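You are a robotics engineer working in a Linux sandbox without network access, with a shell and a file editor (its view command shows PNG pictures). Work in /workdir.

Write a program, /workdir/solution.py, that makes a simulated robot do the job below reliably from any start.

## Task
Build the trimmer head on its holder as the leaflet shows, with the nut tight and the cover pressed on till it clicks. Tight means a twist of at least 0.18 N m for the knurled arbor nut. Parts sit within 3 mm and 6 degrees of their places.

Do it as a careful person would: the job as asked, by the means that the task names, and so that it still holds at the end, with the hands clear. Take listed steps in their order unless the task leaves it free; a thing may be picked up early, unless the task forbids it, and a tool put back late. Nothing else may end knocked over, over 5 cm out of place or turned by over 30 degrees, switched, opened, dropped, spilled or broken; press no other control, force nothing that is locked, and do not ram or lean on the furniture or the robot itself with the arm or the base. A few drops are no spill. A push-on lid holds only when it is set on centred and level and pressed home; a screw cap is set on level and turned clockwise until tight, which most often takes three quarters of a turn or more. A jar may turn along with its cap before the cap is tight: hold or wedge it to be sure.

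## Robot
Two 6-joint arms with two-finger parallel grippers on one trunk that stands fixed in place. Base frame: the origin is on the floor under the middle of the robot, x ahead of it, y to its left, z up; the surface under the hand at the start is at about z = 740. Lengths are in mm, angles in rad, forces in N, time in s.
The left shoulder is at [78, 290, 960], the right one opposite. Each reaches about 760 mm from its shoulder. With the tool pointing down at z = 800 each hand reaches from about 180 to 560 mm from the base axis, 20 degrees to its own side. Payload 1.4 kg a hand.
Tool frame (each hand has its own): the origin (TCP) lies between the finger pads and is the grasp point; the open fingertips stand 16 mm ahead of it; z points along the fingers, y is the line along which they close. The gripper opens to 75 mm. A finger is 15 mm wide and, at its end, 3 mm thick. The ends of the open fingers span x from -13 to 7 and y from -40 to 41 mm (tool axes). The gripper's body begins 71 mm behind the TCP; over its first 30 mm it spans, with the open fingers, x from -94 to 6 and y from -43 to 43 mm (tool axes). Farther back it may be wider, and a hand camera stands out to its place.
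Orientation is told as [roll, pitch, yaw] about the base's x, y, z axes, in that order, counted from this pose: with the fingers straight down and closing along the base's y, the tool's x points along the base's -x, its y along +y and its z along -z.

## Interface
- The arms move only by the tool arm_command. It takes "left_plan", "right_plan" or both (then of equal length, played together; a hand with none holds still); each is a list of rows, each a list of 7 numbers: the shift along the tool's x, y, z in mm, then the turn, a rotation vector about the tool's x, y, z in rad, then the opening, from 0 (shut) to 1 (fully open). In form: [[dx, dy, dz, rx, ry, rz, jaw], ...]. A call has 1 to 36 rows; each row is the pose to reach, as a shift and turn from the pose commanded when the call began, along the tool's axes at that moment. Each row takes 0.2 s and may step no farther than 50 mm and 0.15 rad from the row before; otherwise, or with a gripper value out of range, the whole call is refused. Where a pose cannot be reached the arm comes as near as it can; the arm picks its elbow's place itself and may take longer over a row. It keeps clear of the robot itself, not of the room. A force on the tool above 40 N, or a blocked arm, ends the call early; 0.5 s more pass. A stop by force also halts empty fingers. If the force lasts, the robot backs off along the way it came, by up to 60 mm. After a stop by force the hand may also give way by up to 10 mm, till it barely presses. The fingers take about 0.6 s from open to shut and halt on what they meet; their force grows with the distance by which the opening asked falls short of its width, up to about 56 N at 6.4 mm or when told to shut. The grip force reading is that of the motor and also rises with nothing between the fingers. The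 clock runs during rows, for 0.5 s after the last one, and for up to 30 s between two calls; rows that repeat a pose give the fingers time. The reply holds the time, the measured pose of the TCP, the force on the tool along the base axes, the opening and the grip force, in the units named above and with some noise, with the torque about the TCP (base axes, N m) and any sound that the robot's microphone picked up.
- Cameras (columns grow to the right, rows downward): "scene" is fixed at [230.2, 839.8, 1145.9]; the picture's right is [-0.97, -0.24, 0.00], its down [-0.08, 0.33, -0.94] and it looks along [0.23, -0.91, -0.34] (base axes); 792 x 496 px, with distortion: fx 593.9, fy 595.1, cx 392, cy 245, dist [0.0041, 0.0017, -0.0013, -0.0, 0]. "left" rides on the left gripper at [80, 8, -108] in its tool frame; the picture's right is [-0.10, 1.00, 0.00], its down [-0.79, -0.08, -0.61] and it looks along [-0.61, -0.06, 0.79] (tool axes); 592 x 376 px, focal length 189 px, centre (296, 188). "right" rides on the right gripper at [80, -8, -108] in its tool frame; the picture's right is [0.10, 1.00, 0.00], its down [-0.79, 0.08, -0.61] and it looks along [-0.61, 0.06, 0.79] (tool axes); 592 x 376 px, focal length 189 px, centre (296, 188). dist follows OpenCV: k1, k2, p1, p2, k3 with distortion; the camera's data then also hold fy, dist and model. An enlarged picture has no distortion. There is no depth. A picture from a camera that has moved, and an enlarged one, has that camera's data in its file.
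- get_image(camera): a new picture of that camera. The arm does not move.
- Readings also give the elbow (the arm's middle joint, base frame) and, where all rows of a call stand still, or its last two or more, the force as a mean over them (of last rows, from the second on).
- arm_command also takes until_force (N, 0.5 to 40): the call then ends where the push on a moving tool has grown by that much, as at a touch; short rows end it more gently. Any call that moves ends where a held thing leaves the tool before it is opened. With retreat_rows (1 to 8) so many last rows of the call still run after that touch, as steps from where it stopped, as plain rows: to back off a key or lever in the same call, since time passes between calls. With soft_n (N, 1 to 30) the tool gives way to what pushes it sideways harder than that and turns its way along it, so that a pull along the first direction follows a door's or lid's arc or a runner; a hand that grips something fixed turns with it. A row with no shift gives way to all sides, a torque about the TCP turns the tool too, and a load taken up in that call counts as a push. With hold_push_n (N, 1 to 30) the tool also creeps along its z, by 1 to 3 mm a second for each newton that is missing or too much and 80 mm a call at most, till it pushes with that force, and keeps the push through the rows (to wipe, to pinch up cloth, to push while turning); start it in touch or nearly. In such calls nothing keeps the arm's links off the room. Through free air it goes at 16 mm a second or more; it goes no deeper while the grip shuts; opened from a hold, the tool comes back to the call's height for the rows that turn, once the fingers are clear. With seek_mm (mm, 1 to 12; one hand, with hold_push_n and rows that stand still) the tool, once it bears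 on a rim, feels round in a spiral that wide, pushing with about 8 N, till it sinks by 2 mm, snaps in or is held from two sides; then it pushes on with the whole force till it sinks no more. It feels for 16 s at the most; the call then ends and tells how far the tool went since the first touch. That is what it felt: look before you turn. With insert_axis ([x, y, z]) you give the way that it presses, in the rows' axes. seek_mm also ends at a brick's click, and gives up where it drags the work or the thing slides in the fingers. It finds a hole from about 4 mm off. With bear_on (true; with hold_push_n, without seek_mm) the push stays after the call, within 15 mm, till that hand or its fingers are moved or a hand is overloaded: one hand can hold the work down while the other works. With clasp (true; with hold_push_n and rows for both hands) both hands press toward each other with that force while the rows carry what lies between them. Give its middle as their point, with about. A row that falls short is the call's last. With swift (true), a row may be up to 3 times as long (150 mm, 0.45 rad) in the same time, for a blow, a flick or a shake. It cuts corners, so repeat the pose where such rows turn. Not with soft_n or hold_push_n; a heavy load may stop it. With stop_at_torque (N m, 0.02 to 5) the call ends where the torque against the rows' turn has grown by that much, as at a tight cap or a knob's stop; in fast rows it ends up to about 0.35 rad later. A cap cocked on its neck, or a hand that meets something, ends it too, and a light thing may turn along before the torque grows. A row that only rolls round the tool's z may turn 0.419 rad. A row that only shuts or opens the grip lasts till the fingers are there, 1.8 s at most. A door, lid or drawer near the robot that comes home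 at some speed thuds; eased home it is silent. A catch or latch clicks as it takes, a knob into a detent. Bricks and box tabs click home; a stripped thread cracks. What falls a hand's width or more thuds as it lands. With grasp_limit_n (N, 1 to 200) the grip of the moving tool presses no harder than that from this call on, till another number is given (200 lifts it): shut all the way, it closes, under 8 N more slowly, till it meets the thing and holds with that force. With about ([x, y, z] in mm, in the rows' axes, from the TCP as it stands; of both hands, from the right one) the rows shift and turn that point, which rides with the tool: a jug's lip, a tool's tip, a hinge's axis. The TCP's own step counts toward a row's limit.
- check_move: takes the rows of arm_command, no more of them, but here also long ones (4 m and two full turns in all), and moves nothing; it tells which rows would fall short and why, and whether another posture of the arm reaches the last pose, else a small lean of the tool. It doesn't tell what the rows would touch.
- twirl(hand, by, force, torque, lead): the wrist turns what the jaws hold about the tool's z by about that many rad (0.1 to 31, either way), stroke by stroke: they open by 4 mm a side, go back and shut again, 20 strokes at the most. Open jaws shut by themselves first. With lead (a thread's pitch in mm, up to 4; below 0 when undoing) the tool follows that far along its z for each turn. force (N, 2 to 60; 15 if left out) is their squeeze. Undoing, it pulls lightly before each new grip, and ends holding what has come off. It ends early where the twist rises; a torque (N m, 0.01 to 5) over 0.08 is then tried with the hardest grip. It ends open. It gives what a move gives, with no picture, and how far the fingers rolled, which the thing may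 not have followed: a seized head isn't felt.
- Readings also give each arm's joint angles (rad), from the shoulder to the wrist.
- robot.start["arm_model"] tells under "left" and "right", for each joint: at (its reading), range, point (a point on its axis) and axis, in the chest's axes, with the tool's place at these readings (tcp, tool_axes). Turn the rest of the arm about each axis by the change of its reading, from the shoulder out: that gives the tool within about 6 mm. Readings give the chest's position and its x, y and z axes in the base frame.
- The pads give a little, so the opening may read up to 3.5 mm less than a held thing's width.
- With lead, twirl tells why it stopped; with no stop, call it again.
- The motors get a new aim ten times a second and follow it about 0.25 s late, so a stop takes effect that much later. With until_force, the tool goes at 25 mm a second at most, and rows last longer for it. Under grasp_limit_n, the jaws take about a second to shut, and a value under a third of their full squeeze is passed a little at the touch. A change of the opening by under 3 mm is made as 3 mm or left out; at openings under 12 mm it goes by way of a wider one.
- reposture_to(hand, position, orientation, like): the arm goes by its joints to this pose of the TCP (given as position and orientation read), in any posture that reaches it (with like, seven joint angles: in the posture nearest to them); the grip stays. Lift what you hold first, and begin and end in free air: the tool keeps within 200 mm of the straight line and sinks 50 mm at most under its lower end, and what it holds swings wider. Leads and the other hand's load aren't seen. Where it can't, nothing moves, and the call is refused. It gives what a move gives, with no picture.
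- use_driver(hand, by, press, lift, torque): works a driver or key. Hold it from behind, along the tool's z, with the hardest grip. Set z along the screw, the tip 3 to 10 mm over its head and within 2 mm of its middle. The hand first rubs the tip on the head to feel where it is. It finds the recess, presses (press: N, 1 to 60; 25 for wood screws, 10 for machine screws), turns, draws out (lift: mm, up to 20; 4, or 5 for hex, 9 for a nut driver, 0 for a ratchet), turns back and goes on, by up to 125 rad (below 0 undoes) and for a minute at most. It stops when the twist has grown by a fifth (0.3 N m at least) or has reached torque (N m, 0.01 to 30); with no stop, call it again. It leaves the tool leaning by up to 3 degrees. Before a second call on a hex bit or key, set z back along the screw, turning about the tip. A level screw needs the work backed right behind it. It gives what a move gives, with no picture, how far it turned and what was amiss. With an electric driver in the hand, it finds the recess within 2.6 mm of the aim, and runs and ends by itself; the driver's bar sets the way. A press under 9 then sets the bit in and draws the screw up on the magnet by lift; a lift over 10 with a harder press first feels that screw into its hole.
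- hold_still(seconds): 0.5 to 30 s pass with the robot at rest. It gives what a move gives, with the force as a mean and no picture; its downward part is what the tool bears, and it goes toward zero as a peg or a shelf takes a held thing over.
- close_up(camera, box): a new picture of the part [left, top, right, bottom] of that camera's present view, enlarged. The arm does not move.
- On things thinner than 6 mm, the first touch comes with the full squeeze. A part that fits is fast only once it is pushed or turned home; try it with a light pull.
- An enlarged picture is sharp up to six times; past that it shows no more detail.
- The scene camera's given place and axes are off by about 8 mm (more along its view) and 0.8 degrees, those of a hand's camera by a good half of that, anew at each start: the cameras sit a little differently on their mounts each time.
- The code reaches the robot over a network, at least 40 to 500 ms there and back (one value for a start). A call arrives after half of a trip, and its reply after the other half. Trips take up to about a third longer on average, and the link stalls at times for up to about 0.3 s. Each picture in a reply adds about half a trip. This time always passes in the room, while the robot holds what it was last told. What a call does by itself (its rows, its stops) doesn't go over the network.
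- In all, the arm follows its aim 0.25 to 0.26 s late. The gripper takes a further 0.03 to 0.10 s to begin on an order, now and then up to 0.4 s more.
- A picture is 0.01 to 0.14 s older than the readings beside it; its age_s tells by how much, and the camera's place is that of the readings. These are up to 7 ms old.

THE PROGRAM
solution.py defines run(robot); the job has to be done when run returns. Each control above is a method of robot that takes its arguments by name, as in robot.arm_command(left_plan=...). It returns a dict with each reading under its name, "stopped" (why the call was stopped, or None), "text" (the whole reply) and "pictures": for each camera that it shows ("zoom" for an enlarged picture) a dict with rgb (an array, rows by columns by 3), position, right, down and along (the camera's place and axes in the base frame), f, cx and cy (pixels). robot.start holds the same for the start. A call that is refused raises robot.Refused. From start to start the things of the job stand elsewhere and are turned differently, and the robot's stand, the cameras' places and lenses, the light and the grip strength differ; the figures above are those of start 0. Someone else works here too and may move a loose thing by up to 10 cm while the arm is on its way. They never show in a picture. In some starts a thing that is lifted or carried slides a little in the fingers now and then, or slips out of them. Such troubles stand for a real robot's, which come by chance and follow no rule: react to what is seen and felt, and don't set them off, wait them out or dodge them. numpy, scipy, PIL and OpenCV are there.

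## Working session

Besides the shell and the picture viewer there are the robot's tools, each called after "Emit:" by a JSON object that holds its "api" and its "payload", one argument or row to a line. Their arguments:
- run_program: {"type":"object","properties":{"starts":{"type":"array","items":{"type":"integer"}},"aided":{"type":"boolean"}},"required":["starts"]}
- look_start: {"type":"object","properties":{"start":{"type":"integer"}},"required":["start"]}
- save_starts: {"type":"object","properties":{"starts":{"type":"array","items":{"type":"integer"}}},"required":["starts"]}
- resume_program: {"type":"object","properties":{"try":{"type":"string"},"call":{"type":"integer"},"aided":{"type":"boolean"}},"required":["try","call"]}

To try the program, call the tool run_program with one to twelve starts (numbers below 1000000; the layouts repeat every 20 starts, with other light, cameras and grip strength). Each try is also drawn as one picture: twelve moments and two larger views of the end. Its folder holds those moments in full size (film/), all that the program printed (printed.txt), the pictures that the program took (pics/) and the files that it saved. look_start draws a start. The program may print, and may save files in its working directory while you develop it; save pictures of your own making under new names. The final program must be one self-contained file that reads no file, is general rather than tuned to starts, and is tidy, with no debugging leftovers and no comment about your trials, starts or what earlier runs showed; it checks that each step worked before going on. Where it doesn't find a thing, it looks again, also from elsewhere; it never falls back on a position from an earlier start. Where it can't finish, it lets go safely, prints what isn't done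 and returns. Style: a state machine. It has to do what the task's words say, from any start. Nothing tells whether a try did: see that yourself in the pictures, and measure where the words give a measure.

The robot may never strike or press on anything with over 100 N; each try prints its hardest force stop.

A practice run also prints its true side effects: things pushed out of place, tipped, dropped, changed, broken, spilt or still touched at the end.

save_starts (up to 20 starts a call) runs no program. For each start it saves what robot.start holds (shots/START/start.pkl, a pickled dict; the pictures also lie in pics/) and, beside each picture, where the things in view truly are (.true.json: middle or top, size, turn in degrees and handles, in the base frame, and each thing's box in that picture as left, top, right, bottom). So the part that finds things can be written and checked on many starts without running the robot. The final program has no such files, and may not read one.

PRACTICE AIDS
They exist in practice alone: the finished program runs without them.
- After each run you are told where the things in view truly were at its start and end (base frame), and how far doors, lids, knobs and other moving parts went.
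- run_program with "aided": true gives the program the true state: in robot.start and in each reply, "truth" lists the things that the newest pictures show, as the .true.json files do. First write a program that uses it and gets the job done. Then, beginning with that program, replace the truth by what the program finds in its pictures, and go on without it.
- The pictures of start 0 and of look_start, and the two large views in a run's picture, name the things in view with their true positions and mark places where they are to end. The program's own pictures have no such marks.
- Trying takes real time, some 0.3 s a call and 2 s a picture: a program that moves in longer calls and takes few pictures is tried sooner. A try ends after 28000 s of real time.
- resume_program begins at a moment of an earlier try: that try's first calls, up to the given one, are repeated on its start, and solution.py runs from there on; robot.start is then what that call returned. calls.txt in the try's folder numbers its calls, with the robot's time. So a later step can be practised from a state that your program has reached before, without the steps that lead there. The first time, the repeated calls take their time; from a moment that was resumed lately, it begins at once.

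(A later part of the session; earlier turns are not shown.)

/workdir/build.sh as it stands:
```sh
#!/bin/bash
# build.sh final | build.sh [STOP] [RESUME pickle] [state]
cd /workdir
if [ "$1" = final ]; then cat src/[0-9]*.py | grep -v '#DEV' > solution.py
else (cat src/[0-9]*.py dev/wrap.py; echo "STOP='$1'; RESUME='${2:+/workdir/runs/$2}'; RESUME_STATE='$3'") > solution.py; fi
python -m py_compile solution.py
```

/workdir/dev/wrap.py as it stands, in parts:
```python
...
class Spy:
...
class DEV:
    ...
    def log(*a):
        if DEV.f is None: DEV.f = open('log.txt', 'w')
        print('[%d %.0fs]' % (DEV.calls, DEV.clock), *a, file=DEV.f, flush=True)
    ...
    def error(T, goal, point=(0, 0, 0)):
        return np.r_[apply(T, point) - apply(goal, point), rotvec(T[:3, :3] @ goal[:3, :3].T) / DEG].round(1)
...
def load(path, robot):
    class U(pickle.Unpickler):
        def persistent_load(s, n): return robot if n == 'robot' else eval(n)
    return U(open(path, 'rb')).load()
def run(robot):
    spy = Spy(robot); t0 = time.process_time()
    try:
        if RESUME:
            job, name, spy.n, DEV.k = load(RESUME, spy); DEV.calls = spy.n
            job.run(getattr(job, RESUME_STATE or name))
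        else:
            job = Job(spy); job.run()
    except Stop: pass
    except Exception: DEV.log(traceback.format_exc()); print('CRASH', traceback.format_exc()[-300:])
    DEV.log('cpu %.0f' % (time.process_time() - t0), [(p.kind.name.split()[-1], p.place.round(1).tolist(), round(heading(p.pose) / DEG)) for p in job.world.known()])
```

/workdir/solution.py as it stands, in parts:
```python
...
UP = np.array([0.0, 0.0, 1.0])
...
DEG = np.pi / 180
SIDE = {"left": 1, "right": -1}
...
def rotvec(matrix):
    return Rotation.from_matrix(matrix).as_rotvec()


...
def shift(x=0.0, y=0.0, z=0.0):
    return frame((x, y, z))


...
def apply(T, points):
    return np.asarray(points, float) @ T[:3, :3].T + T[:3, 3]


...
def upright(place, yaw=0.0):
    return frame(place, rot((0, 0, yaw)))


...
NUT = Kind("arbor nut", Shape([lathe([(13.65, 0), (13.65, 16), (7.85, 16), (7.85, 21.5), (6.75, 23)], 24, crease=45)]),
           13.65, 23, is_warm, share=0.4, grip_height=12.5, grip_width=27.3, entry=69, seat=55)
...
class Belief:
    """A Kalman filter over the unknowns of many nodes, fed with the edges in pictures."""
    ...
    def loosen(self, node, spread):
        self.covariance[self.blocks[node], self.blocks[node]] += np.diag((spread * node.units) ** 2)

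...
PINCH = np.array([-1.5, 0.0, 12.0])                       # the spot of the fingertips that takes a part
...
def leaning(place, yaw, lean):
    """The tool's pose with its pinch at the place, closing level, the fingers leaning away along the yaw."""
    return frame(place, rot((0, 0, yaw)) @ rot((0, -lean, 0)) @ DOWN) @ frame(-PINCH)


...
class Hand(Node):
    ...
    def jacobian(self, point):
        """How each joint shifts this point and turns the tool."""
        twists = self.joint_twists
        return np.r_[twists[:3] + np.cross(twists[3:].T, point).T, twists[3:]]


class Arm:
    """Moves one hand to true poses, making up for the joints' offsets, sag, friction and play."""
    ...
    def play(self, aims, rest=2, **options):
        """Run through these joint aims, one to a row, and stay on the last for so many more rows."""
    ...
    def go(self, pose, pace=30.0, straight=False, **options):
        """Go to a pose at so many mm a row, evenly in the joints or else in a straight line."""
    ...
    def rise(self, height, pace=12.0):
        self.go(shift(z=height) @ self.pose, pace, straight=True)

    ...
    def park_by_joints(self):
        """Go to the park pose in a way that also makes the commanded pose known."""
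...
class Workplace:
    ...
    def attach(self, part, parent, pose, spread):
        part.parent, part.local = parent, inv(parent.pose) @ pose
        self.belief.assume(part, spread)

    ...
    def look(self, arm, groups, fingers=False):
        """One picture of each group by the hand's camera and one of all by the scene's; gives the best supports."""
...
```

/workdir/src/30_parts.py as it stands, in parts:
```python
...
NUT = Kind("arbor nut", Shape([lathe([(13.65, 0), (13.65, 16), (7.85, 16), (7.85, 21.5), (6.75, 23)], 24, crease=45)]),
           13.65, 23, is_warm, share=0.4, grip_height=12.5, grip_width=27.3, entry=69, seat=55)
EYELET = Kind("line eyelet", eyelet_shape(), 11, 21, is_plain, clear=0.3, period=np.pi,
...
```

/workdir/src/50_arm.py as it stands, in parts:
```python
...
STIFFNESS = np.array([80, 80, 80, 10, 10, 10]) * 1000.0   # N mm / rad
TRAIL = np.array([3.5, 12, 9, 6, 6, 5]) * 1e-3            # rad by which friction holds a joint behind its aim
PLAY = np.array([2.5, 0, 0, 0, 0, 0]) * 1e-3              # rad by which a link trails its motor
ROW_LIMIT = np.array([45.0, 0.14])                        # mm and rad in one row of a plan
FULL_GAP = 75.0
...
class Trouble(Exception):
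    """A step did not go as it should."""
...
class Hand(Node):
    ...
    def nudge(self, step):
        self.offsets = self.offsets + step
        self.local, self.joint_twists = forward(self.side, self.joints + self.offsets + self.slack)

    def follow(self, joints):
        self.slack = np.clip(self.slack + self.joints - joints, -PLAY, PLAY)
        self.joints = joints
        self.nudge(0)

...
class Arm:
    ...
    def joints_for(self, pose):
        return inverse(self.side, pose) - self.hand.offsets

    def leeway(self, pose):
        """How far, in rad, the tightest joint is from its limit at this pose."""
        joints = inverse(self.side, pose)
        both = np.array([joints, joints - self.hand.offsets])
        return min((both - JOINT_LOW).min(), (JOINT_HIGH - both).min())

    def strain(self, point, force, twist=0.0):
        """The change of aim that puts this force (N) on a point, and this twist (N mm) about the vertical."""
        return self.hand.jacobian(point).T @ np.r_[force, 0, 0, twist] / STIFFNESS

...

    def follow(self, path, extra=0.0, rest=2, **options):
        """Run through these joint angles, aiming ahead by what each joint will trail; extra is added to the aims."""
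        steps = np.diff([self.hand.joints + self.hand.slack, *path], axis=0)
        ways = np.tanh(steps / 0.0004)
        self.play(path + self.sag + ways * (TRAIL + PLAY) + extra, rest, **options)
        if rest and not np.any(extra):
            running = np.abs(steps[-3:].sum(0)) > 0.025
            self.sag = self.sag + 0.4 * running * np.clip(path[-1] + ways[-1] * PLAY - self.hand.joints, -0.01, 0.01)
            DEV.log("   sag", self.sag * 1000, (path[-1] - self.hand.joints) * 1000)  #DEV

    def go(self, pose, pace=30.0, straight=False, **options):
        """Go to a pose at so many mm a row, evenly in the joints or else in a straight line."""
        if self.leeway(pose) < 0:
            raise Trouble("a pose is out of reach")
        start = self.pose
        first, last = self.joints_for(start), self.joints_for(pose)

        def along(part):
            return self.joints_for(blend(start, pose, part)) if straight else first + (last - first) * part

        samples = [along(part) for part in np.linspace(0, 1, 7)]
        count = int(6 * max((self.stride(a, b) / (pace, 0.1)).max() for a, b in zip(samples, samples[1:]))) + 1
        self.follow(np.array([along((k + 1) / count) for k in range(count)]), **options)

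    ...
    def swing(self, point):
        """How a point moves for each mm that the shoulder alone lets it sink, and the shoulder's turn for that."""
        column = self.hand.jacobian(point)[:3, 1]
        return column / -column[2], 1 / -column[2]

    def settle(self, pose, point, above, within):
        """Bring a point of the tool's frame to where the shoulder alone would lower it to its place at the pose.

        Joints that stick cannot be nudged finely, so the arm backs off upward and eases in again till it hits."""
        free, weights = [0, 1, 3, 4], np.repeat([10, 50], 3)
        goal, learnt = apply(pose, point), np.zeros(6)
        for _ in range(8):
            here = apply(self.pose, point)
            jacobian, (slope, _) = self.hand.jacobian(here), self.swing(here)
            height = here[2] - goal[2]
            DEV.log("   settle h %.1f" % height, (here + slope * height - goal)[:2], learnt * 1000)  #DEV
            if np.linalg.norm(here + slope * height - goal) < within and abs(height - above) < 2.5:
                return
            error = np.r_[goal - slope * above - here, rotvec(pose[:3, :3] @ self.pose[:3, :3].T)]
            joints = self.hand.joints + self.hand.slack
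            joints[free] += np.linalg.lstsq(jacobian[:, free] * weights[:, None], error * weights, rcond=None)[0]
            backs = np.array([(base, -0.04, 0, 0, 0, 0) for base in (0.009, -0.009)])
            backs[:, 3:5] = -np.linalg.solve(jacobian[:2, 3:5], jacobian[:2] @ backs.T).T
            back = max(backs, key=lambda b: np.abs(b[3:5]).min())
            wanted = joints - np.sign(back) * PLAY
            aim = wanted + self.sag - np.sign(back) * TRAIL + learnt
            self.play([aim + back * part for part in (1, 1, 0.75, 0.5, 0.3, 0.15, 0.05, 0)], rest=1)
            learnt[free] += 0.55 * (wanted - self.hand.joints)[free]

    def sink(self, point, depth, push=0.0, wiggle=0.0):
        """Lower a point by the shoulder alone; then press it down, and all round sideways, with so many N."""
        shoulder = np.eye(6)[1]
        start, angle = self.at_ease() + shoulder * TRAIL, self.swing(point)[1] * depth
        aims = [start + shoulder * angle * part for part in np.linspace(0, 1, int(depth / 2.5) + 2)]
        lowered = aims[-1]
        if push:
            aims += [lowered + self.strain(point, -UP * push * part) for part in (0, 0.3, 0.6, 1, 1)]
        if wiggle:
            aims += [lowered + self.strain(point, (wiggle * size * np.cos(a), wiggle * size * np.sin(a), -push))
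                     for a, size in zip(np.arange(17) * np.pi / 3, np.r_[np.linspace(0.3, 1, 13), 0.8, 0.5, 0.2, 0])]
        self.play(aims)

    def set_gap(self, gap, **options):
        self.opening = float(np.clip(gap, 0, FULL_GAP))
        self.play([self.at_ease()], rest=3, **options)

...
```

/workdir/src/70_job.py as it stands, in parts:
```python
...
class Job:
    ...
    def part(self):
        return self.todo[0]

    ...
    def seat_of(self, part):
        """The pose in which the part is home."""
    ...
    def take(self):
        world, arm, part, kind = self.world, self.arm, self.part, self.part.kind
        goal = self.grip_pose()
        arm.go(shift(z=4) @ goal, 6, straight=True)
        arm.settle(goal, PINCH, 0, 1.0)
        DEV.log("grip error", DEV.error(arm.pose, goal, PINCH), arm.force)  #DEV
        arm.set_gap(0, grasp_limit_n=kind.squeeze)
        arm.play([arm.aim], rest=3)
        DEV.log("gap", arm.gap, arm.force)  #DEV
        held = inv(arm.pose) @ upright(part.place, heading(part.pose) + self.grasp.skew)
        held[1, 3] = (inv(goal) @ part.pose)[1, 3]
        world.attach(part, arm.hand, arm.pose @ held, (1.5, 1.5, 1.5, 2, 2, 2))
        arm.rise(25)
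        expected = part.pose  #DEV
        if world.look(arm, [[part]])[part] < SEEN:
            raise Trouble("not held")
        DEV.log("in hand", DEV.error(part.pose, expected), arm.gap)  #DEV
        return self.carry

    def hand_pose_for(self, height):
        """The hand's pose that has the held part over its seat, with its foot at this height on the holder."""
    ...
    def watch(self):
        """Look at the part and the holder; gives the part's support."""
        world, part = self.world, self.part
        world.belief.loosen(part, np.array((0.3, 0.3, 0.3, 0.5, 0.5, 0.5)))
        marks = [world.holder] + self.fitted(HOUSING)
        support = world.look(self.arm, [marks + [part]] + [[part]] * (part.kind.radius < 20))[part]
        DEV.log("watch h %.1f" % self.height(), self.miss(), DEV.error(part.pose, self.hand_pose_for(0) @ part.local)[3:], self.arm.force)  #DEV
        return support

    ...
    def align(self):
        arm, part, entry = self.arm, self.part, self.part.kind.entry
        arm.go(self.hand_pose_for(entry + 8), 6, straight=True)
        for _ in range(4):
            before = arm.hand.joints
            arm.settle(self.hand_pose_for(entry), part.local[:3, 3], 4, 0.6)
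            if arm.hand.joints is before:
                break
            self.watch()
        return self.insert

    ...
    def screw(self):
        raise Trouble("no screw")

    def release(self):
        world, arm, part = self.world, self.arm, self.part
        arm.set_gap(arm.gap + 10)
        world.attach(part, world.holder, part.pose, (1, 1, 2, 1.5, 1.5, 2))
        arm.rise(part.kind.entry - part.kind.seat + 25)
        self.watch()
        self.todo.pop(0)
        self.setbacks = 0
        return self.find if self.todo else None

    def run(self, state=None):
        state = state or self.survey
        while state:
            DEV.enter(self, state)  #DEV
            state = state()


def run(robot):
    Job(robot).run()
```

View /tmp/m.png

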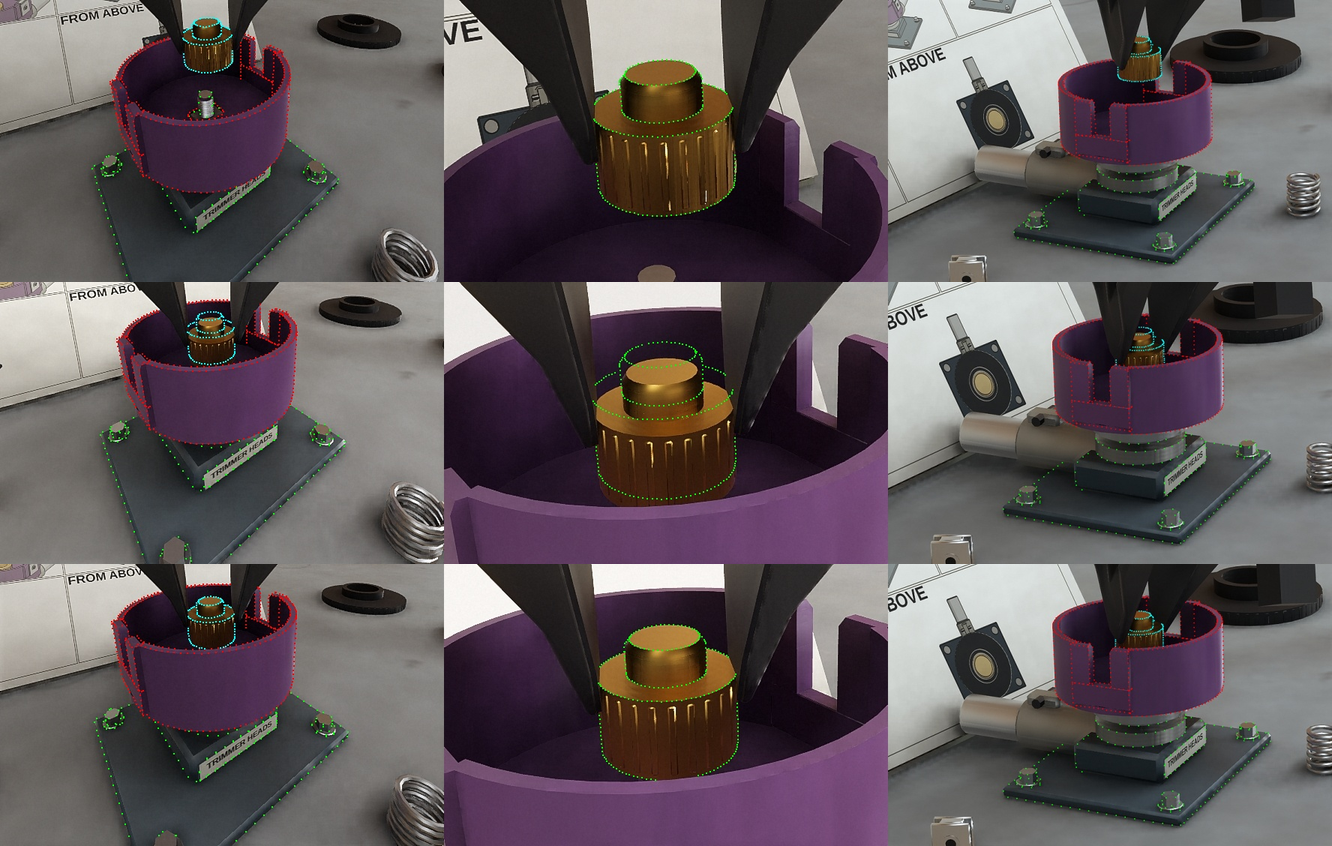

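```bash
cd /workdir; cat > dev/exp10.py <<'E'
def run(robot):
    spy=Spy(robot); b=Belief(); out=[]; rng=np.random.default_rng(1)
    for side in ('left',):
        arm=Arm(spy,side,b); arm.park_by_joints()
        arm.go(leaning((540,20*SIDE[side],860),-20*SIDE[side]*DEG,36*DEG)); arm.rise(-20,5)
        base=arm.hand.joints.copy()
        modes=[([0,0,0,-.04,.04,0],[1,1,0]),([0,0,0,-.04,.04,0],[1,1,.6,.3,0]),([0,0,0,-.04,.04,0],[1,1,.8,.6,.4,.25,.12,0]),
               ([0,0,0,-.028,.028,0],[1,1,0]),([0,0,0,.04,-.04,0],[1,1,.6,.3,0]),([.018,0,0,-.04,0,0],[1,1,.6,.3,0]),
               ([0,0,0,.03,.03,0],[1,1,-.9,-.9,.7,.7,-.55,-.55,.45,.45,-.37,-.37,.3,.3,-.25,-.25,.2,.2,-.15,-.15,0]),
               ([0,0,0,.04,.04,0],[(-1)**k*(1-k/24) for k in range(25)]),
               ([0,0,0,.03,.03,0],[(-1)**k*(1-.8*k/8) for k in range(9)]+[0])]
        for mode,(back,prof) in enumerate(modes):
            for k in range(8):
                a=base+rng.normal(size=6)*(np.array(back)!=0)*[.002,0,0,.005,.005,0]
                arm.play([a+np.array(back)*f for f in prof],rest=1)
                out.append((mode,a,arm.hand.joints.copy(),arm.hand.jacobian(apply(arm.pose,PINCH))))
    pickle.dump(out,open('out.pkl','wb'))
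E
(cat src/[0-9]*.py dev/wrap.py dev/exp10.py) > solution.py; cat > dev/t19.py <<'E'
import pickle,glob,sys,numpy as np
np.set_printoptions(precision=1,suppress=True,linewidth=200)
for d in sorted(glob.glob('/workdir/runs/%s_*'%sys.argv[1])):
    o=pickle.load(open(d+'/out.pkl','rb')); print(d)
    for m in sorted({x[0] for x in o}):
        L=np.array([x[1]-x[2] for x in o if x[0]==m])[1:]; J=o[0][3][:3]
        print(m,'lag',L.mean(0)*1e3,'sd',L.std(0)*1e3,'tip sd',((L@J.T).std(0)*10).round()/10)
E
```

```text
(no output)
```

Emit:
{"api": "run_program", "payload": {
  "starts": [3,30]
}}

```text
start 3: the program ran to its end; ended at 203 s after 75 calls; force stops 0; side effects: none; picture: runs/017_start3/film.png
truly, at the start (base frame, mm): guard cup middle [376.0, 86.0, 746.0], turned -98.0 degrees; spool housing middle [492.0, 307.0, 759.0], turned -92.0 degrees; line eyelet middle [481.0, 178.0, 751.0], turned -99.0 degrees; line eyelet middle [589.0, 141.0, 751.0], turned -68.0 degrees; spool spring middle [451.0, -39.0, 752.0], turned -123.0 degrees; wound spool middle [465.0, -288.0, 771.0], turned -110.0 degrees; knurled arbor nut middle [391.0, -112.0, 751.0], turned -121.0 degrees; spool cover middle [613.0, -312.0, 750.0], turned -62.0 degrees
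truly, at the end (base frame, mm): guard cup middle [376.0, 86.0, 746.0], turned -98.0 degrees; spool housing middle [492.0, 307.0, 759.0], turned -92.0 degrees; line eyelet middle [481.0, 178.0, 751.0], turned -99.0 degrees; line eyelet middle [589.0, 141.0, 751.0], turned -68.0 degrees; spool spring middle [451.0, -39.0, 752.0], turned -123.0 degrees; wound spool middle [465.0, -288.0, 771.0], turned -110.0 degrees; knurled arbor nut middle [391.0, -112.0, 751.0], turned -121.0 degrees; spool cover middle [613.0, -312.0, 750.0], turned -62.0 degrees; leaflet middle [773.0, 47.0, 873.0], turned -100.0 degrees

start 30: the program ran to its end; ended at 201 s after 75 calls; force stops 0; side effects: none; picture: runs/017_start30/film.png
truly, at the start (base frame, mm): guard cup middle [343.0, 104.0, 746.0], turned -116.0 degrees; spool housing middle [380.0, 270.0, 759.0], turned -67.0 degrees; line eyelet middle [516.0, 155.0, 751.0], turned -61.0 degrees; line eyelet middle [463.0, 14.0, 751.0], turned -114.0 degrees; spool spring middle [527.0, -124.0, 752.0], turned -104.0 degrees; wound spool middle [446.0, -289.0, 771.0], turned -113.0 degrees; knurled arbor nut middle [444.0, -149.0, 751.0], turned -63.0 degrees; spool cover middle [584.0, -290.0, 750.0], turned -85.0 degrees
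truly, at the end (base frame, mm): guard cup middle [343.0, 104.0, 746.0], turned -116.0 degrees; spool housing middle [380.0, 270.0, 759.0], turned -67.0 degrees; line eyelet middle [516.0, 155.0, 751.0], turned -61.0 degrees; line eyelet middle [463.0, 14.0, 751.0], turned -114.0 degrees; spool spring middle [527.0, -124.0, 752.0], turned -104.0 degrees; wound spool middle [446.0, -289.0, 771.0], turned -113.0 degrees; knurled arbor nut middle [444.0, -149.0, 751.0], turned -63.0 degrees; spool cover middle [584.0, -290.0, 750.0], turned -85.0 degrees; leaflet middle [773.0, -75.0, 873.0], turned -95.0 degrees
```

```bash
cd /workdir; python dev/t19.py 017
```

```text
/workdir/runs/017_start3
0 lag [-0.7  0.2 -1.9  5.6 -7.5 -0.6] sd [0.6 0.5 1.1 4.9 2.4 0.9] tip sd [0.8 0.9 0.5]
1 lag [-0.4 -0.1 -3.2 10.  -8.4 -0.9] sd [0.6 0.6 2.7 5.5 2.3 0.6] tip sd [0.6 0.3 0.3]
2 lag [-0.4  0.1 -2.8 11.1 -9.2 -0.3] sd [0.5 0.7 1.7 3.6 2.2 0.4] tip sd [0.8 0.3 0.8]
3 lag [-0.4  0.1 -1.8  8.  -6.9 -0.3] sd [0.6 0.8 2.2 6.  2.  0.7] tip sd [1.  0.9 0.9]
4 lag [ -0.2  -0.   -0.8 -10.2   8.2  -0.6] sd [0.7 0.2 1.1 4.1 1.9 0.6] tip sd [0.8 0.5 0.5]
5 lag [-6.2 -0.3 -2.3  8.7  1.9 -0.5] sd [1.  0.6 1.4 3.1 1.4 0.6] tip sd [0.9 0.3 0.6]
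6 lag [-2.2  0.2 -1.7 -1.4 -0.2 -0.3] sd [0.7 0.6 1.5 4.2 1.1 0.8] tip sd [0.8 0.5 0.4]
7 lag [-1.9 -0.2 -0.2 -2.6  0.   0.5] sd [0.5 0.6 2.1 2.2 1.9 0.2] tip sd [0.3 0.2 0.6]
8 lag [-2.  -0.5 -0.3 -3.   0.  -0.7] sd [1.  0.7 2.1 3.4 2.7 0.5] tip sd [0.3 0.3 0.2]
/workdir/runs/017_start30
0 lag [-0.2  1.3 -5.2  6.1 -6.6 -0.5] sd [1.  0.5 1.8 3.7 2.6 0.9] tip sd [0.8 0.5 0.7]
1 lag [-0.1  1.2 -2.  12.  -6.9 -1. ] sd [0.6 0.3 0.8 5.6 1.3 0.5] tip sd [1.1 0.6 0.6]
2 lag [-0.9  2.1 -4.6 13.7 -9.6 -1. ] sd [0.8 0.9 2.3 5.1 2.4 0.5] tip sd [0.7 0.4 0.5]
3 lag [-0.   1.5 -3.  10.3 -5.8 -0.5] sd [1.  0.5 2.  4.  1.2 0.8] tip sd [1.1 0.4 0.7]
4 lag [  0.2   1.4  -5.3 -10.2  10.3  -0.8] sd [0.5 0.6 1.  3.6 2.  0.7] tip sd [0.7 0.6 0.4]
5 lag [-4.2  2.1 -6.   8.9 -0.  -0.8] sd [1.4 0.6 2.  4.4 1.3 1.1] tip sd [0.8 1.1 0.7]
6 lag [-1.   1.3 -3.1 -0.9 -0.4 -0.2] sd [0.5 0.6 2.5 3.1 1.6 0.8] tip sd [0.8 0.5 0.8]
7 lag [-0.9  1.3  0.2 -1.1  0.4 -0.8] sd [0.7 0.5 3.  2.2 1.4 1.4] tip sd [0.9 0.6 0.9]
8 lag [-1.   1.4 -1.4 -0.9 -0.4 -0.9] sd [0.8 0.8 3.  3.  1.1 0.6] tip sd [0.5 0.5 0.7]
```

```bash
cd /workdir; cat > dev/exp10.py <<'E'
def run(robot):
    spy=Spy(robot); b=Belief(); out=[]; rng=np.random.default_rng(1)
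    for side in ('right',):
        arm=Arm(spy,side,b); arm.park_by_joints()
        arm.go(leaning((540,20*SIDE[side],860),-20*SIDE[side]*DEG,36*DEG)); arm.rise(-20,5)
        base=arm.hand.joints.copy()
        dec=lambda n,e:[(-1)**k*(1-(1-e)*k/(n-1)) for k in range(n)]+[0]
        modes=[([0,0,0,.03,.03,0],dec(9,.2)),([.012,0,0,.03,.03,0],dec(9,.2)),([.012,0,0,.03,-.03,.025],dec(12,.2)),
               ([.012,.03,0,.03,.03,0],dec(12,.2)),([.012,.03,-.03,.03,.03,.025],dec(12,.2)),([.012,.03,.03,-.03,-.03,.025],dec(12,.2)),
               ([.008,.02,-.02,.022,.022,.02],dec(12,.3)),([.018,0,0,.035,.03,0],dec(16,.1)),([.012,0,.025,-.03,.03,0],dec(12,.2))]
        for mode,(back,prof) in enumerate(modes):
            for k in range(10):
                a=base+rng.normal(size=6)*(np.array(back)!=0)*[.002,.004,.004,.005,.005,.005]
                arm.play([a+np.array(back)*f for f in prof],rest=1)
                out.append((mode,a,arm.hand.joints.copy(),arm.hand.jacobian(apply(arm.pose,PINCH))))
    pickle.dump(out,open('out.pkl','wb'))
E
(cat src/[0-9]*.py dev/wrap.py dev/exp10.py) > solution.py
```

```text
(no output)
```

Emit:
{"api": "run_program", "payload": {
  "starts": [3,30]
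}}

```text
start 3: the program ran to its end; ended at 316 s after 93 calls; force stops 0; side effects: none; picture: runs/018_start3/film.png
truly, at the start (base frame, mm): guard cup middle [376.0, 86.0, 746.0], turned -98.0 degrees; spool housing middle [492.0, 307.0, 759.0], turned -92.0 degrees; line eyelet middle [481.0, 178.0, 751.0], turned -99.0 degrees; line eyelet middle [589.0, 141.0, 751.0], turned -68.0 degrees; spool spring middle [451.0, -39.0, 752.0], turned -123.0 degrees; wound spool middle [465.0, -288.0, 771.0], turned -110.0 degrees; knurled arbor nut middle [391.0, -112.0, 751.0], turned -121.0 degrees; spool cover middle [613.0, -312.0, 750.0], turned -62.0 degrees
truly, at the end (base frame, mm): guard cup middle [376.0, 86.0, 746.0], turned -98.0 degrees; spool housing middle [492.0, 307.0, 759.0], turned -92.0 degrees; line eyelet middle [481.0, 178.0, 751.0], turned -99.0 degrees; line eyelet middle [589.0, 141.0, 751.0], turned -68.0 degrees; spool spring middle [451.0, -39.0, 752.0], turned -123.0 degrees; wound spool middle [465.0, -288.0, 771.0], turned -110.0 degrees; knurled arbor nut middle [391.0, -112.0, 751.0], turned -121.0 degrees; spool cover middle [613.0, -312.0, 750.0], turned -62.0 degrees; leaflet middle [773.0, 47.0, 873.0], turned -100.0 degrees

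start 30: the program ran to its end; ended at 313 s after 93 calls; force stops 0; side effects: none; picture: runs/018_start30/film.png
truly, at the start (base frame, mm): guard cup middle [343.0, 104.0, 746.0], turned -116.0 degrees; spool housing middle [380.0, 270.0, 759.0], turned -67.0 degrees; line eyelet middle [516.0, 155.0, 751.0], turned -61.0 degrees; line eyelet middle [463.0, 14.0, 751.0], turned -114.0 degrees; spool spring middle [527.0, -124.0, 752.0], turned -104.0 degrees; wound spool middle [446.0, -289.0, 771.0], turned -113.0 degrees; knurled arbor nut middle [444.0, -149.0, 751.0], turned -63.0 degrees; spool cover middle [584.0, -290.0, 750.0], turned -85.0 degrees
truly, at the end (base frame, mm): guard cup middle [343.0, 104.0, 746.0], turned -116.0 degrees; spool housing middle [380.0, 270.0, 759.0], turned -67.0 degrees; line eyelet middle [516.0, 155.0, 751.0], turned -61.0 degrees; line eyelet middle [463.0, 14.0, 751.0], turned -114.0 degrees; spool spring middle [527.0, -124.0, 752.0], turned -104.0 degrees; wound spool middle [446.0, -289.0, 771.0], turned -113.0 degrees; knurled arbor nut middle [444.0, -149.0, 751.0], turned -63.0 degrees; spool cover middle [584.0, -290.0, 750.0], turned -85.0 degrees; leaflet middle [773.0, -75.0, 873.0], turned -95.0 degrees
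```

```bash
cd /workdir; python dev/t19.py 018
```

```text
/workdir/runs/018_start3
0 lag [ 0.2 -0.2 -0.8 -0.2  1.5  0.1] sd [0.6 0.5 1.8 3.1 1.2 0.6] tip sd [0.4 0.4 0.2]
1 lag [-0.1  0.1 -2.3 -1.3  1.1  0.8] sd [0.7 0.8 1.5 3.2 1.3 0.7] tip sd [0.7 0.5 0.3]
2 lag [-0.2  0.1 -2.1 -1.1 -0.9 -0. ] sd [0.9 0.6 2.2 2.1 1.6 1.2] tip sd [0.7 0.5 0.7]
3 lag [ 0.3 -1.3 -0.6 -1.5  2.3  0.7] sd [0.8 3.1 4.  4.2 1.7 0.6] tip sd [0.6 0.5 1.5]
4 lag [-0.  -3.6 -0.9 -2.1  0.4  0.6] sd [0.7 1.2 3.1 4.  1.4 1.3] tip sd [0.5 0.4 0.8]
5 lag [ 0.6 -3.8  1.  -3.2 -0.1  0.2] sd [0.7 2.5 5.1 2.8 1.  1.4] tip sd [0.9 0.7 1.1]
6 lag [ 0.5 -1.9 -2.7  0.4  0.9  0. ] sd [0.8 3.7 3.3 2.3 1.  1.3] tip sd [0.8 0.8 2. ]
7 lag [ 1.3 -3.  -1.6 -4.   1.1  0.9] sd [0.4 0.3 1.1 2.1 1.6 0.8] tip sd [0.3 0.3 0.3]
8 lag [ 1.3 -2.6 -2.4 -0.4  0.6 -0.1] sd [0.3 0.7 1.9 3.2 1.8 0.4] tip sd [0.5 0.4 0.6]
/workdir/runs/018_start30
0 lag [-0.1  0.7 -0.8 -2.5  0.7  1.1] sd [1.  0.9 4.9 4.3 2.3 2. ] tip sd [0.7 0.6 1.2]
1 lag [ 0.1  0.3 -1.5 -0.6  2.1  1.9] sd [0.7 0.7 2.2 2.7 1.8 1.2] tip sd [0.8 0.3 0.6]
2 lag [-0.2 -0.6 -0.4  0.4  0.2  0.7] sd [2.  0.9 4.3 4.2 2.1 1.8] tip sd [0.9 0.8 0.8]
3 lag [ 0.  -3.3  0.2 -0.6  2.4  1.5] sd [1.3 2.8 3.6 3.2 2.2 1.3] tip sd [1.  0.6 2. ]
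4 lag [-0.1 -1.  -1.2 -1.2  2.   1.4] sd [1.3 1.8 3.3 2.5 1.4 0.9] tip sd [0.8 0.8 1.3]
5 lag [ 0.3 -2.2 -2.  -2.3 -0.2  0.3] sd [1.7 4.4 5.5 3.7 1.5 1.5] tip sd [1.1 0.6 1.9]
6 lag [-0.4 -1.4 -1.3  0.4  1.2  1.2] sd [0.9 2.6 3.6 2.4 2.6 1.7] tip sd [1.1 0.8 2.2]
7 lag [-0.3 -3.7 -0.7 -3.   0.3  1.1] sd [1.4 0.6 3.6 3.  1.8 1. ] tip sd [0.7 0.6 1.1]
8 lag [ 0.6 -3.7  0.9 -2.1  2.   0.6] sd [1.1 0.6 4.5 2.5 1.4 1.2] tip sd [1.1 0.8 1.4]
```

```bash
cd /workdir; cat > /tmp/e.py <<'E'
p='src/50_arm.py'; s=open(p).read()
a=s.index('    def follow(self, path'); b=s.index('    def go(self')
s=s[:a]+'''    def follow(self, path, extra=0.0, **options):
        """Run through these joint angles, aiming ahead by what each joint will trail; extra is added to the aims."""
        ways = np.tanh(np.diff([self.hand.joints + self.hand.slack, *path], axis=0) / 0.0005)
        self.play(path + self.sag + ways * (TRAIL + PLAY) + extra, **options)

'''+s[b:]
a=s.index('    def settle(self'); b=s.index('    def sink(self')
s=s[:a]+'''    def settle(self, pose, point, above, within):
        """Bring a point of the tool's frame to where the shoulder alone would lower it to its place at the pose.

        Joints that stick cannot be nudged finely, so they are shaken round their aims, ever less, till they rest there."""
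        goal = apply(pose, point)
        for tried in range(8):
            here = apply(self.pose, point)
            slope, height = self.swing(here)[0], here[2] - goal[2]
            miss = np.linalg.norm(here + slope * height - goal)
            askew = np.linalg.norm(rotvec(pose[:3, :3] @ self.pose[:3, :3].T))
            if miss < within * (1 + tried / 8) and abs(height - above) < 1.2 + above / 3 and askew < 1.2 * DEG:
                break
            joints = self.joints_for(shift(*(-slope * above)) @ pose)
            self.play([joints + self.sag + SHAKE * (-1) ** k * (1 - k / 14) for k in range(15)], rest=1)
            self.sag = self.sag + 0.4 * (joints - self.hand.joints - self.hand.slack)
        DEV.log("   settle", tried, "h %.1f" % height, (here + slope * height - goal)[:2], self.sag * 1000)  #DEV
        return tried

'''+s[b:]
s=s.replace("TRAIL = np.array([3.5, 12, 9, 6, 6, 5]) * 1e-3            #","TRAIL = np.array([4.5, 10, 9, 8, 7, 6]) * 1e-3            #")
s=s.replace("ROW_LIMIT =","SHAKE = np.array([14, 28, -28, 32, 30, 25]) * 1e-3         # rad of shaking that frees each joint\nROW_LIMIT =",1)
open(p,'w').write(s)

p='src/70_job.py'; s=open(p).read()
s=s.replace('''        support = world.look(self.arm, [marks + [part]] + [[part]] * (part.kind.radius < 20))[part]
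''','''        groups = [marks + [part]] + [[part]] * (part.kind.radius < 20)
        support = world.look(self.arm, groups)[part]
        if support < 0.3:
            world.belief.loosen(part, np.array((4, 4, 4, 6, 6, 6)))
            support = world.look(self.arm, groups)[part]
''')
s=s.replace('''            before = arm.hand.joints
            arm.settle(self.hand_pose_for(entry), part.local[:3, 3], 4, 0.6)
            if arm.hand.joints is before:
                break
''','''            if not arm.settle(self.hand_pose_for(entry), part.local[:3, 3], 6, 0.7 if _ else 0.5) and _:
                break
''')
s=s.replace("arm.settle(goal, PINCH, 0, 1.0)","arm.settle(goal, PINCH, 0, 1.2)")
s=s.replace('''        raise Trouble("no screw")
''','''        world, arm, part = self.world, self.arm, self.part
        world.attach(part, world.holder, upright(self.seat_of(part)[:3, 3] + UP * (self.height() - NUT.seat)), (0.5, 0.5, 2, 1, 1, 1))
        lean = 35 * DEG

        def pose(yaw):
            return leaning(part.place + UP * NUT.grip_height, yaw, lean)

        yaws = [yaw for yaw in np.arange(-120, 121, 3) * DEG if arm.leeway(pose(yaw)) > 0.15]
        DEV.log("yaws", yaws[0] / DEG, yaws[-1] / DEG)
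        high, low = min(yaws[-1], self.grasp.seat_yaw + 50 * DEG), max(yaws[0], self.grasp.seat_yaw - 50 * DEG)
        yaw = self.grasp.seat_yaw
        for stroke in range(STROKES):
            for a, b in zip(np.linspace(yaw, low, 4), np.linspace(yaw, low, 4)[1:]):
                path = np.array([arm.joints_for(pose(y)) for y in np.linspace(a, b, 7)[1:]])
                arm.follow(path, extra=arm.strain(part.place, -2 * UP), rest=1)
                DEV.log("stroke", stroke, "yaw %.0f" % (b / DEG), DEV.error(arm.pose, pose(b), PINCH), arm.force, arm.torque, arm.gap)
            arm.set_gap(NUT.grip_width + 14)
            arm.follow(np.array([arm.joints_for(pose(y)) for y in np.linspace(low, high, 20)[1:]]))
            world.belief.loosen(part, np.array((0, 0, 1.5, 0, 0, 0)))
            self.watch()
            arm.settle(pose(high), PINCH, 0, 1.5)
            arm.set_gap(0, grasp_limit_n=10)
            arm.play([arm.aim], rest=3)
            yaw = high
''')
open(p,'w').write(s)
E
python /tmp/e.py; ./build.sh "" 016_start3/s158.pkl; echo "STROKES=4" >> solution.py; sed -i 's/job.run(getattr(job, RESUME_STATE or name))/job.run(getattr(job, RESUME_STATE or name))/' dev/wrap.py; python - <<'E'
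s=open('/workdir/solution.py').read()
s=s.replace("            job.run(getattr(job, RESUME_STATE","            for a in job.world.arms.values(): a.sag=np.zeros(6)\n            job.run(getattr(job, RESUME_STATE")
open('/workdir/solution.py','w').write(s)
E
```

```text
(no output)
```

Emit:
{"api": "resume_program", "payload": {
  "try": "016_start3",
  "call": 158
}}

```text
start 3: the program ran to its end; ended at 451 s after 93 calls; force stops 0; side effects: th nut is still touched; picture: runs/019_start3/film.png
truly, at the start (base frame, mm): guard cup middle [376.0, 86.0, 746.0], turned -98.0 degrees; spool housing middle [492.0, 307.0, 759.0], turned -92.0 degrees; line eyelet middle [481.0, 178.0, 751.0], turned -99.0 degrees; line eyelet middle [589.0, 141.0, 751.0], turned -68.0 degrees; spool spring middle [451.0, -39.0, 752.0], turned -123.0 degrees; wound spool middle [465.0, -288.0, 771.0], turned -110.0 degrees; knurled arbor nut middle [391.0, -112.0, 751.0], turned -121.0 degrees; spool cover middle [613.0, -312.0, 750.0], turned -62.0 degrees
truly, at the end (base frame, mm): guard cup middle [550.0, -1.0, 784.0], turned -115.0 degrees; spool housing middle [550.0, 0.0, 810.0], turned -90.0 degrees; line eyelet middle [481.0, 178.0, 751.0], turned -99.0 degrees; line eyelet middle [589.0, 141.0, 751.0], turned -68.0 degrees; spool spring middle [451.0, -39.0, 752.0], turned -123.0 degrees; wound spool middle [465.0, -288.0, 771.0], turned -110.0 degrees; knurled arbor nut middle [550.0, 0.0, 814.0], turned -94.0 degrees; spool cover middle [613.0, -312.0, 750.0], turned -62.0 degrees; leaflet middle [773.0, 47.0, 873.0], turned -100.0 degrees
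```

```bash
cd /workdir; d=$(ls -d runs/* | tail -1); echo $d; grep -v "guess\|candidates\|confirmed" $d/log.txt | cut -c1-170
```

```text
runs/019_start3
[158 0s] == align:nut
[165 274s]    settle 6 h 6.0 [-0.42  0.12] [ 1.88 -6.7  -4.64 -5.98 -1.05 -1.43]
[168 274s]   v042  l:hold 52,hous 48,nut 11 | l:nut 7 | s:hold 50,hous 49,nut 12
[171 274s]   v043  l:hold 53,hous 48,nut 61 | l:nut 62 | s:hold 49,hous 49,nut 46
[171 274s] watch h 71.3 [ 0.85 -1.3 ] [0.4 0.2 0.1] [-2.2  0.4 -1.3]
[176 295s]    settle 5 h 7.5 [ 0.16 -0.49] [-1.97 -6.25 -6.43 -6.84 -0.86 -1.25]
[179 295s]   v044  l:hold 55,hous 48,nut 67 | l:nut 63 | s:hold 49,hous 49,nut 49
[179 295s] watch h 76.4 [2.77 0.55] [-0.  -0.2  0.5] [ 0.4  0.4 -0.7]
[182 307s]    settle 3 h 5.3 [0.52 0.64] [ 0.45 -4.59 -5.29 -4.99 -0.53 -0.3 ]
[185 307s]   v045  l:hold 54,hous 49,nut 67 | l:nut 63 | s:hold 48,hous 50,nut 46
[185 307s] watch h 74.3 [ 0.58 -2.71] [-0.2 -0.  -0.2] [-2.2  0.6 -1.3]
[188 319s]    settle 3 h 5.2 [-0.02 -0.62] [-0.99 -7.27 -4.54 -7.09  1.02  0.53]
[191 319s]   v046  l:hold 52,hous 47,nut 63 | l:nut 63 | s:hold 49,hous 51,nut 48
[191 319s] watch h 74.2 [2.19 1.04] [0.  0.2 0.2] [ 0.   0.3 -1.8]
[191 319s] == insert:nut
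[192 323s] sunk h 67.5 [-0.64  2.65] [-2.12  1.01  1.37]
[193 329s] wiggled h 67.9 [2.29 1.57] [-1.45  1.42  2.18]
[196 329s]   v047  l:hold 54,hous 49,nut 65 | l:nut 65 | s:hold 48,hous 49,nut 45
[196 329s] watch h 69.1 [2.91 0.93] [-0.1 -0.   0.3] [-1.45  1.42  2.18]
[196 329s] == screw:nut
[196 329s] yaws -90.0 27.0
[197 332s] stroke 0 yaw -47 [ 1.5 -0.3  4.6 -0.2 -0.4  0.4] [-3.3  1.9  1.5] [-0.01 -0.06  0.07] 25.9
[198 334s] stroke 0 yaw -63 [ 0.1  0.6 -0.4  0.2 -0.2  0.1] [-4.   1.2  0.2] [-0.02 -0.13  0.04] 25.9
[199 336s] stroke 0 yaw -80 [-0.4  0.5 -0.5  0.1 -0.4  0.3] [-4.8  0.7 -0.5] [-0.02 -0.06  0.09] 25.9
[204 342s]   v048  l:hold 52,hous 50,nut 69 | l:nut 69 | s:hold 49,hous 50,nut 61
[204 342s] watch h 63.8 [0.2  0.14] [-0.   0.1 31.4] [-1.34  1.5  -0.2 ]
[207 354s]    settle 3 h -0.6 [-1.63  0.18] [-2.54 -0.69 -9.1   1.07  1.22 -0.35]
[210 359s] stroke 1 yaw -13 [ 1.  -0.8  0.  -0.2  0.3  0.2] [ 2.5 -2.2  3.1] [0.11 0.04 0.01] 26.6
[211 361s] stroke 1 yaw -47 [ 0.4 -1.7 -0.7 -0.1  0.2  0.1] [-2.3  0.6  0.5] [-0.08 -0.02  0.05] 26.6
[212 363s] stroke 1 yaw -80 [-0.7 -1.6 -1.3 -0.   0.2 -0.1] [-5.6  0.7  0. ] [-0.04 -0.03  0.06] 26.6
[217 369s]   v049  l:hold 53,hous 51,nut 73 | l:nut 71 | s:hold 50,hous 49,nut 53
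[217 369s] watch h 63.4 [0.27 0.16] [ 0.   0.  31.6] [-3.76  3.66 -0.27]
[219 377s]    settle 2 h -0.2 [0.21 1.01] [-0.93 -1.61 -8.1   1.24  0.76 -1.29]
[222 382s] stroke 2 yaw -13 [ 1.4 -1.1 -0.9 -0.2 -0.   0.3] [ 0.2 -0.5  3. ] [-0.12 -0.09  0.09] 26.7
[223 384s] stroke 2 yaw -47 [ 0.6 -1.9 -1.8 -0.1  0.   0.2] [-1.2  1.5  0.3] [-0.07 -0.01  0.  ] 26.7
[224 386s] stroke 2 yaw -80 [-0.6 -2.2 -2.1 -0.2 -0.1 -0. ] [-3.3  0.8  0. ] [-0.06  0.07  0.06] 26.7
[229 392s]   v050  l:hold 53,hous 51,nut 71 | l:nut 73 | s:hold 50,hous 49,nut 64
[229 392s] watch h 63.0 [0.27 0.09] [-0.1  0.  31.3] [-5.14  4.68 -0.54]
[234 412s]    settle 5 h -0.3 [ 1.48 -0.65] [ 0.38 -4.33 -1.05  1.96  1.    1.32]
[237 418s] stroke 3 yaw -13 [-0.3 -0.9 -1.4 -0.2 -0.   0.1] [-3.5  0.8  2.1] [ 0.02 -0.11  0.05] 26.1
[238 420s] stroke 3 yaw -47 [-0.2 -1.1 -1.5 -0.1 -0.1  0.2] [-3.5  0.7  0.5] [0.01 0.   0.1 ] 26.1
[239 422s] stroke 3 yaw -80 [-0.9 -0.8 -2.4 -0.2 -0.2  0.3] [-3.1  0.7 -0.5] [0.   0.13 0.07] 26.1
[244 428s]   v051  l:hold 54,hous 51,nut 69 | l:nut 71 | s:hold 48,hous 49,nut 59
[244 428s] watch h 62.6 [0.21 0.08] [ 0.   0.  31.5] [-4.08  3.89  0.01]
[249 448s]    settle 5 h -1.1 [-0.17  0.86] [-2.05 -1.1   1.16 -2.28  0.58  0.57]
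[251 451s] cpu 4 [('holder', [551.2, 7.1, 738.5], 1), ('cup', [551.2, 6.6, 776.4], -19), ('housing', [551.2, 7.6, 789.5], -89), ('nut', [551.6, 7.2, 801.1], 0), ('eyelet'
```

```bash
cd /workdir; cat > /tmp/e.py <<'E'
p='src/50_arm.py'; s=open(p).read()
s=s.replace('''            self.sag = self.sag + 0.4 * (joints - self.hand.joints - self.hand.slack)
''','''            self.belief.loosen(self.hand, np.abs(slack) / DEG)
            self.hand.follow(self.hand.joints, shaken=True)
            self.sag = self.sag + 0.4 * (joints - self.hand.joints)
''')
s=s.replace('''            joints = self.joints_for(shift(*(-slope * above)) @ pose)
''','''            joints, slack = self.joints_for(shift(*(-slope * above)) @ pose), self.hand.slack
''')
s=s.replace('''    def follow(self, joints):
        self.slack = np.clip(self.slack + self.joints - joints, -PLAY, PLAY)
''','''    def follow(self, joints, shaken=False):
        self.slack = np.clip(self.slack + self.joints - joints, -PLAY, PLAY) * (not shaken)
''')
open(p,'w').write(s)
p='src/70_job.py'; s=open(p).read()
a=s.index("        high, low = min(yaws[-1]"); b=s.index("    def release")
s=s[:a]+'''        high, low = yaws[-1], yaws[0]
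        yaw = self.grasp.seat_yaw
        for stroke in range(40):
            arm.follow(np.array([arm.joints_for(pose(y)) for y in np.linspace(yaw, low, 22)[1:]]), extra=arm.strain(part.place, -1.5 * UP), rest=0)
            DEV.log("stroke", stroke, DEV.error(arm.pose, pose(low), PINCH), arm.force, arm.torque, arm.gap)
            tight = arm.torque[2] > 0.17
            arm.set_gap(NUT.grip_width + 14)
            arm.follow(np.array([arm.joints_for(pose(y)) for y in np.linspace(low, high, 20)[1:]]))
            part.nudge(np.array((0, 0, -0.4, 0, 0, 0)))
            if stroke % 4 == 0 or tight:
                world.belief.loosen(part, np.array((0, 0, 1.5, 0, 0, 0)))
                self.watch()
            if tight:
                return self.tighten
            arm.set_gap(0, grasp_limit_n=10)
            yaw = high

    def tighten(self):
        return None

'''+s[b:]
open(p,'w').write(s)
p='src/30_parts.py'; s=open(p).read()
s=s.replace("share=0.4, grip_height=12.5, grip_width=27.3","share=0.4, grip_height=11.5, grip_width=27.3")
open(p,'w').write(s)
E
python /tmp/e.py; ./build.sh "" 016_start3/s158.pkl; python - <<'E'
s=open('/workdir/solution.py').read()
s=s.replace("            job.run(getattr(job, RESUME_STATE","            for a in job.world.arms.values(): a.sag=np.zeros(6)\n            job.run(getattr(job, RESUME_STATE")
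open('/workdir/solution.py','w').write(s)
E
cat > show.sh <<'E'
#!/bin/bash
# show.sh [dir] : the log without the vision lines
d=${1:+/workdir/runs/$1}; d=${d:-$(ls -d /workdir/runs/* | tail -1)}; echo $d
grep -v "guess\|candidates\|confirmed\|  v[0-9][0-9][0-9] " $d/log.txt | cut -c1-${W:-150}
E
chmod +x show.sh
```

```text
(no output)
```

Emit:
{"api": "resume_program", "payload": {
  "try": "016_start3",
  "call": 158
}}

```text
start 3: the program ran to its end; ended at 527 s after 105 calls; force stops 0; side effects: th nut is still touched; picture: runs/020_start3/film.png
truly, at the start (base frame, mm): guard cup middle [376.0, 86.0, 746.0], turned -98.0 degrees; spool housing middle [492.0, 307.0, 759.0], turned -92.0 degrees; line eyelet middle [481.0, 178.0, 751.0], turned -99.0 degrees; line eyelet middle [589.0, 141.0, 751.0], turned -68.0 degrees; spool spring middle [451.0, -39.0, 752.0], turned -123.0 degrees; wound spool middle [465.0, -288.0, 771.0], turned -110.0 degrees; knurled arbor nut middle [391.0, -112.0, 751.0], turned -121.0 degrees; spool cover middle [613.0, -312.0, 750.0], turned -62.0 degrees
truly, at the end (base frame, mm): guard cup middle [550.0, -1.0, 784.0], turned -115.0 degrees; spool housing middle [550.0, 0.0, 810.0], turned -90.0 degrees; line eyelet middle [481.0, 178.0, 751.0], turned -99.0 degrees; line eyelet middle [589.0, 141.0, 751.0], turned -68.0 degrees; spool spring middle [451.0, -39.0, 752.0], turned -123.0 degrees; wound spool middle [465.0, -288.0, 771.0], turned -110.0 degrees; knurled arbor nut middle [550.0, 0.0, 806.0], turned -96.0 degrees; spool cover middle [613.0, -312.0, 750.0], turned -62.0 degrees; leaflet middle [773.0, 47.0, 873.0], turned -100.0 degrees
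CRASH PLAY) + extra, **options)
    ~~~~~~~~~^^^^^^^^^^^^^^^^^^^^^^^^^^^^^^^^^^^^^^^^^^^^^^^^^^^^^^^^^^^^
  File "solution.py", line 787, in play
    raise Trouble(reply["stopped"])
<run_path>.Trouble: stopped in row 21 (left hand): the held thing left the tool; the commanded pose is now the measured one
```

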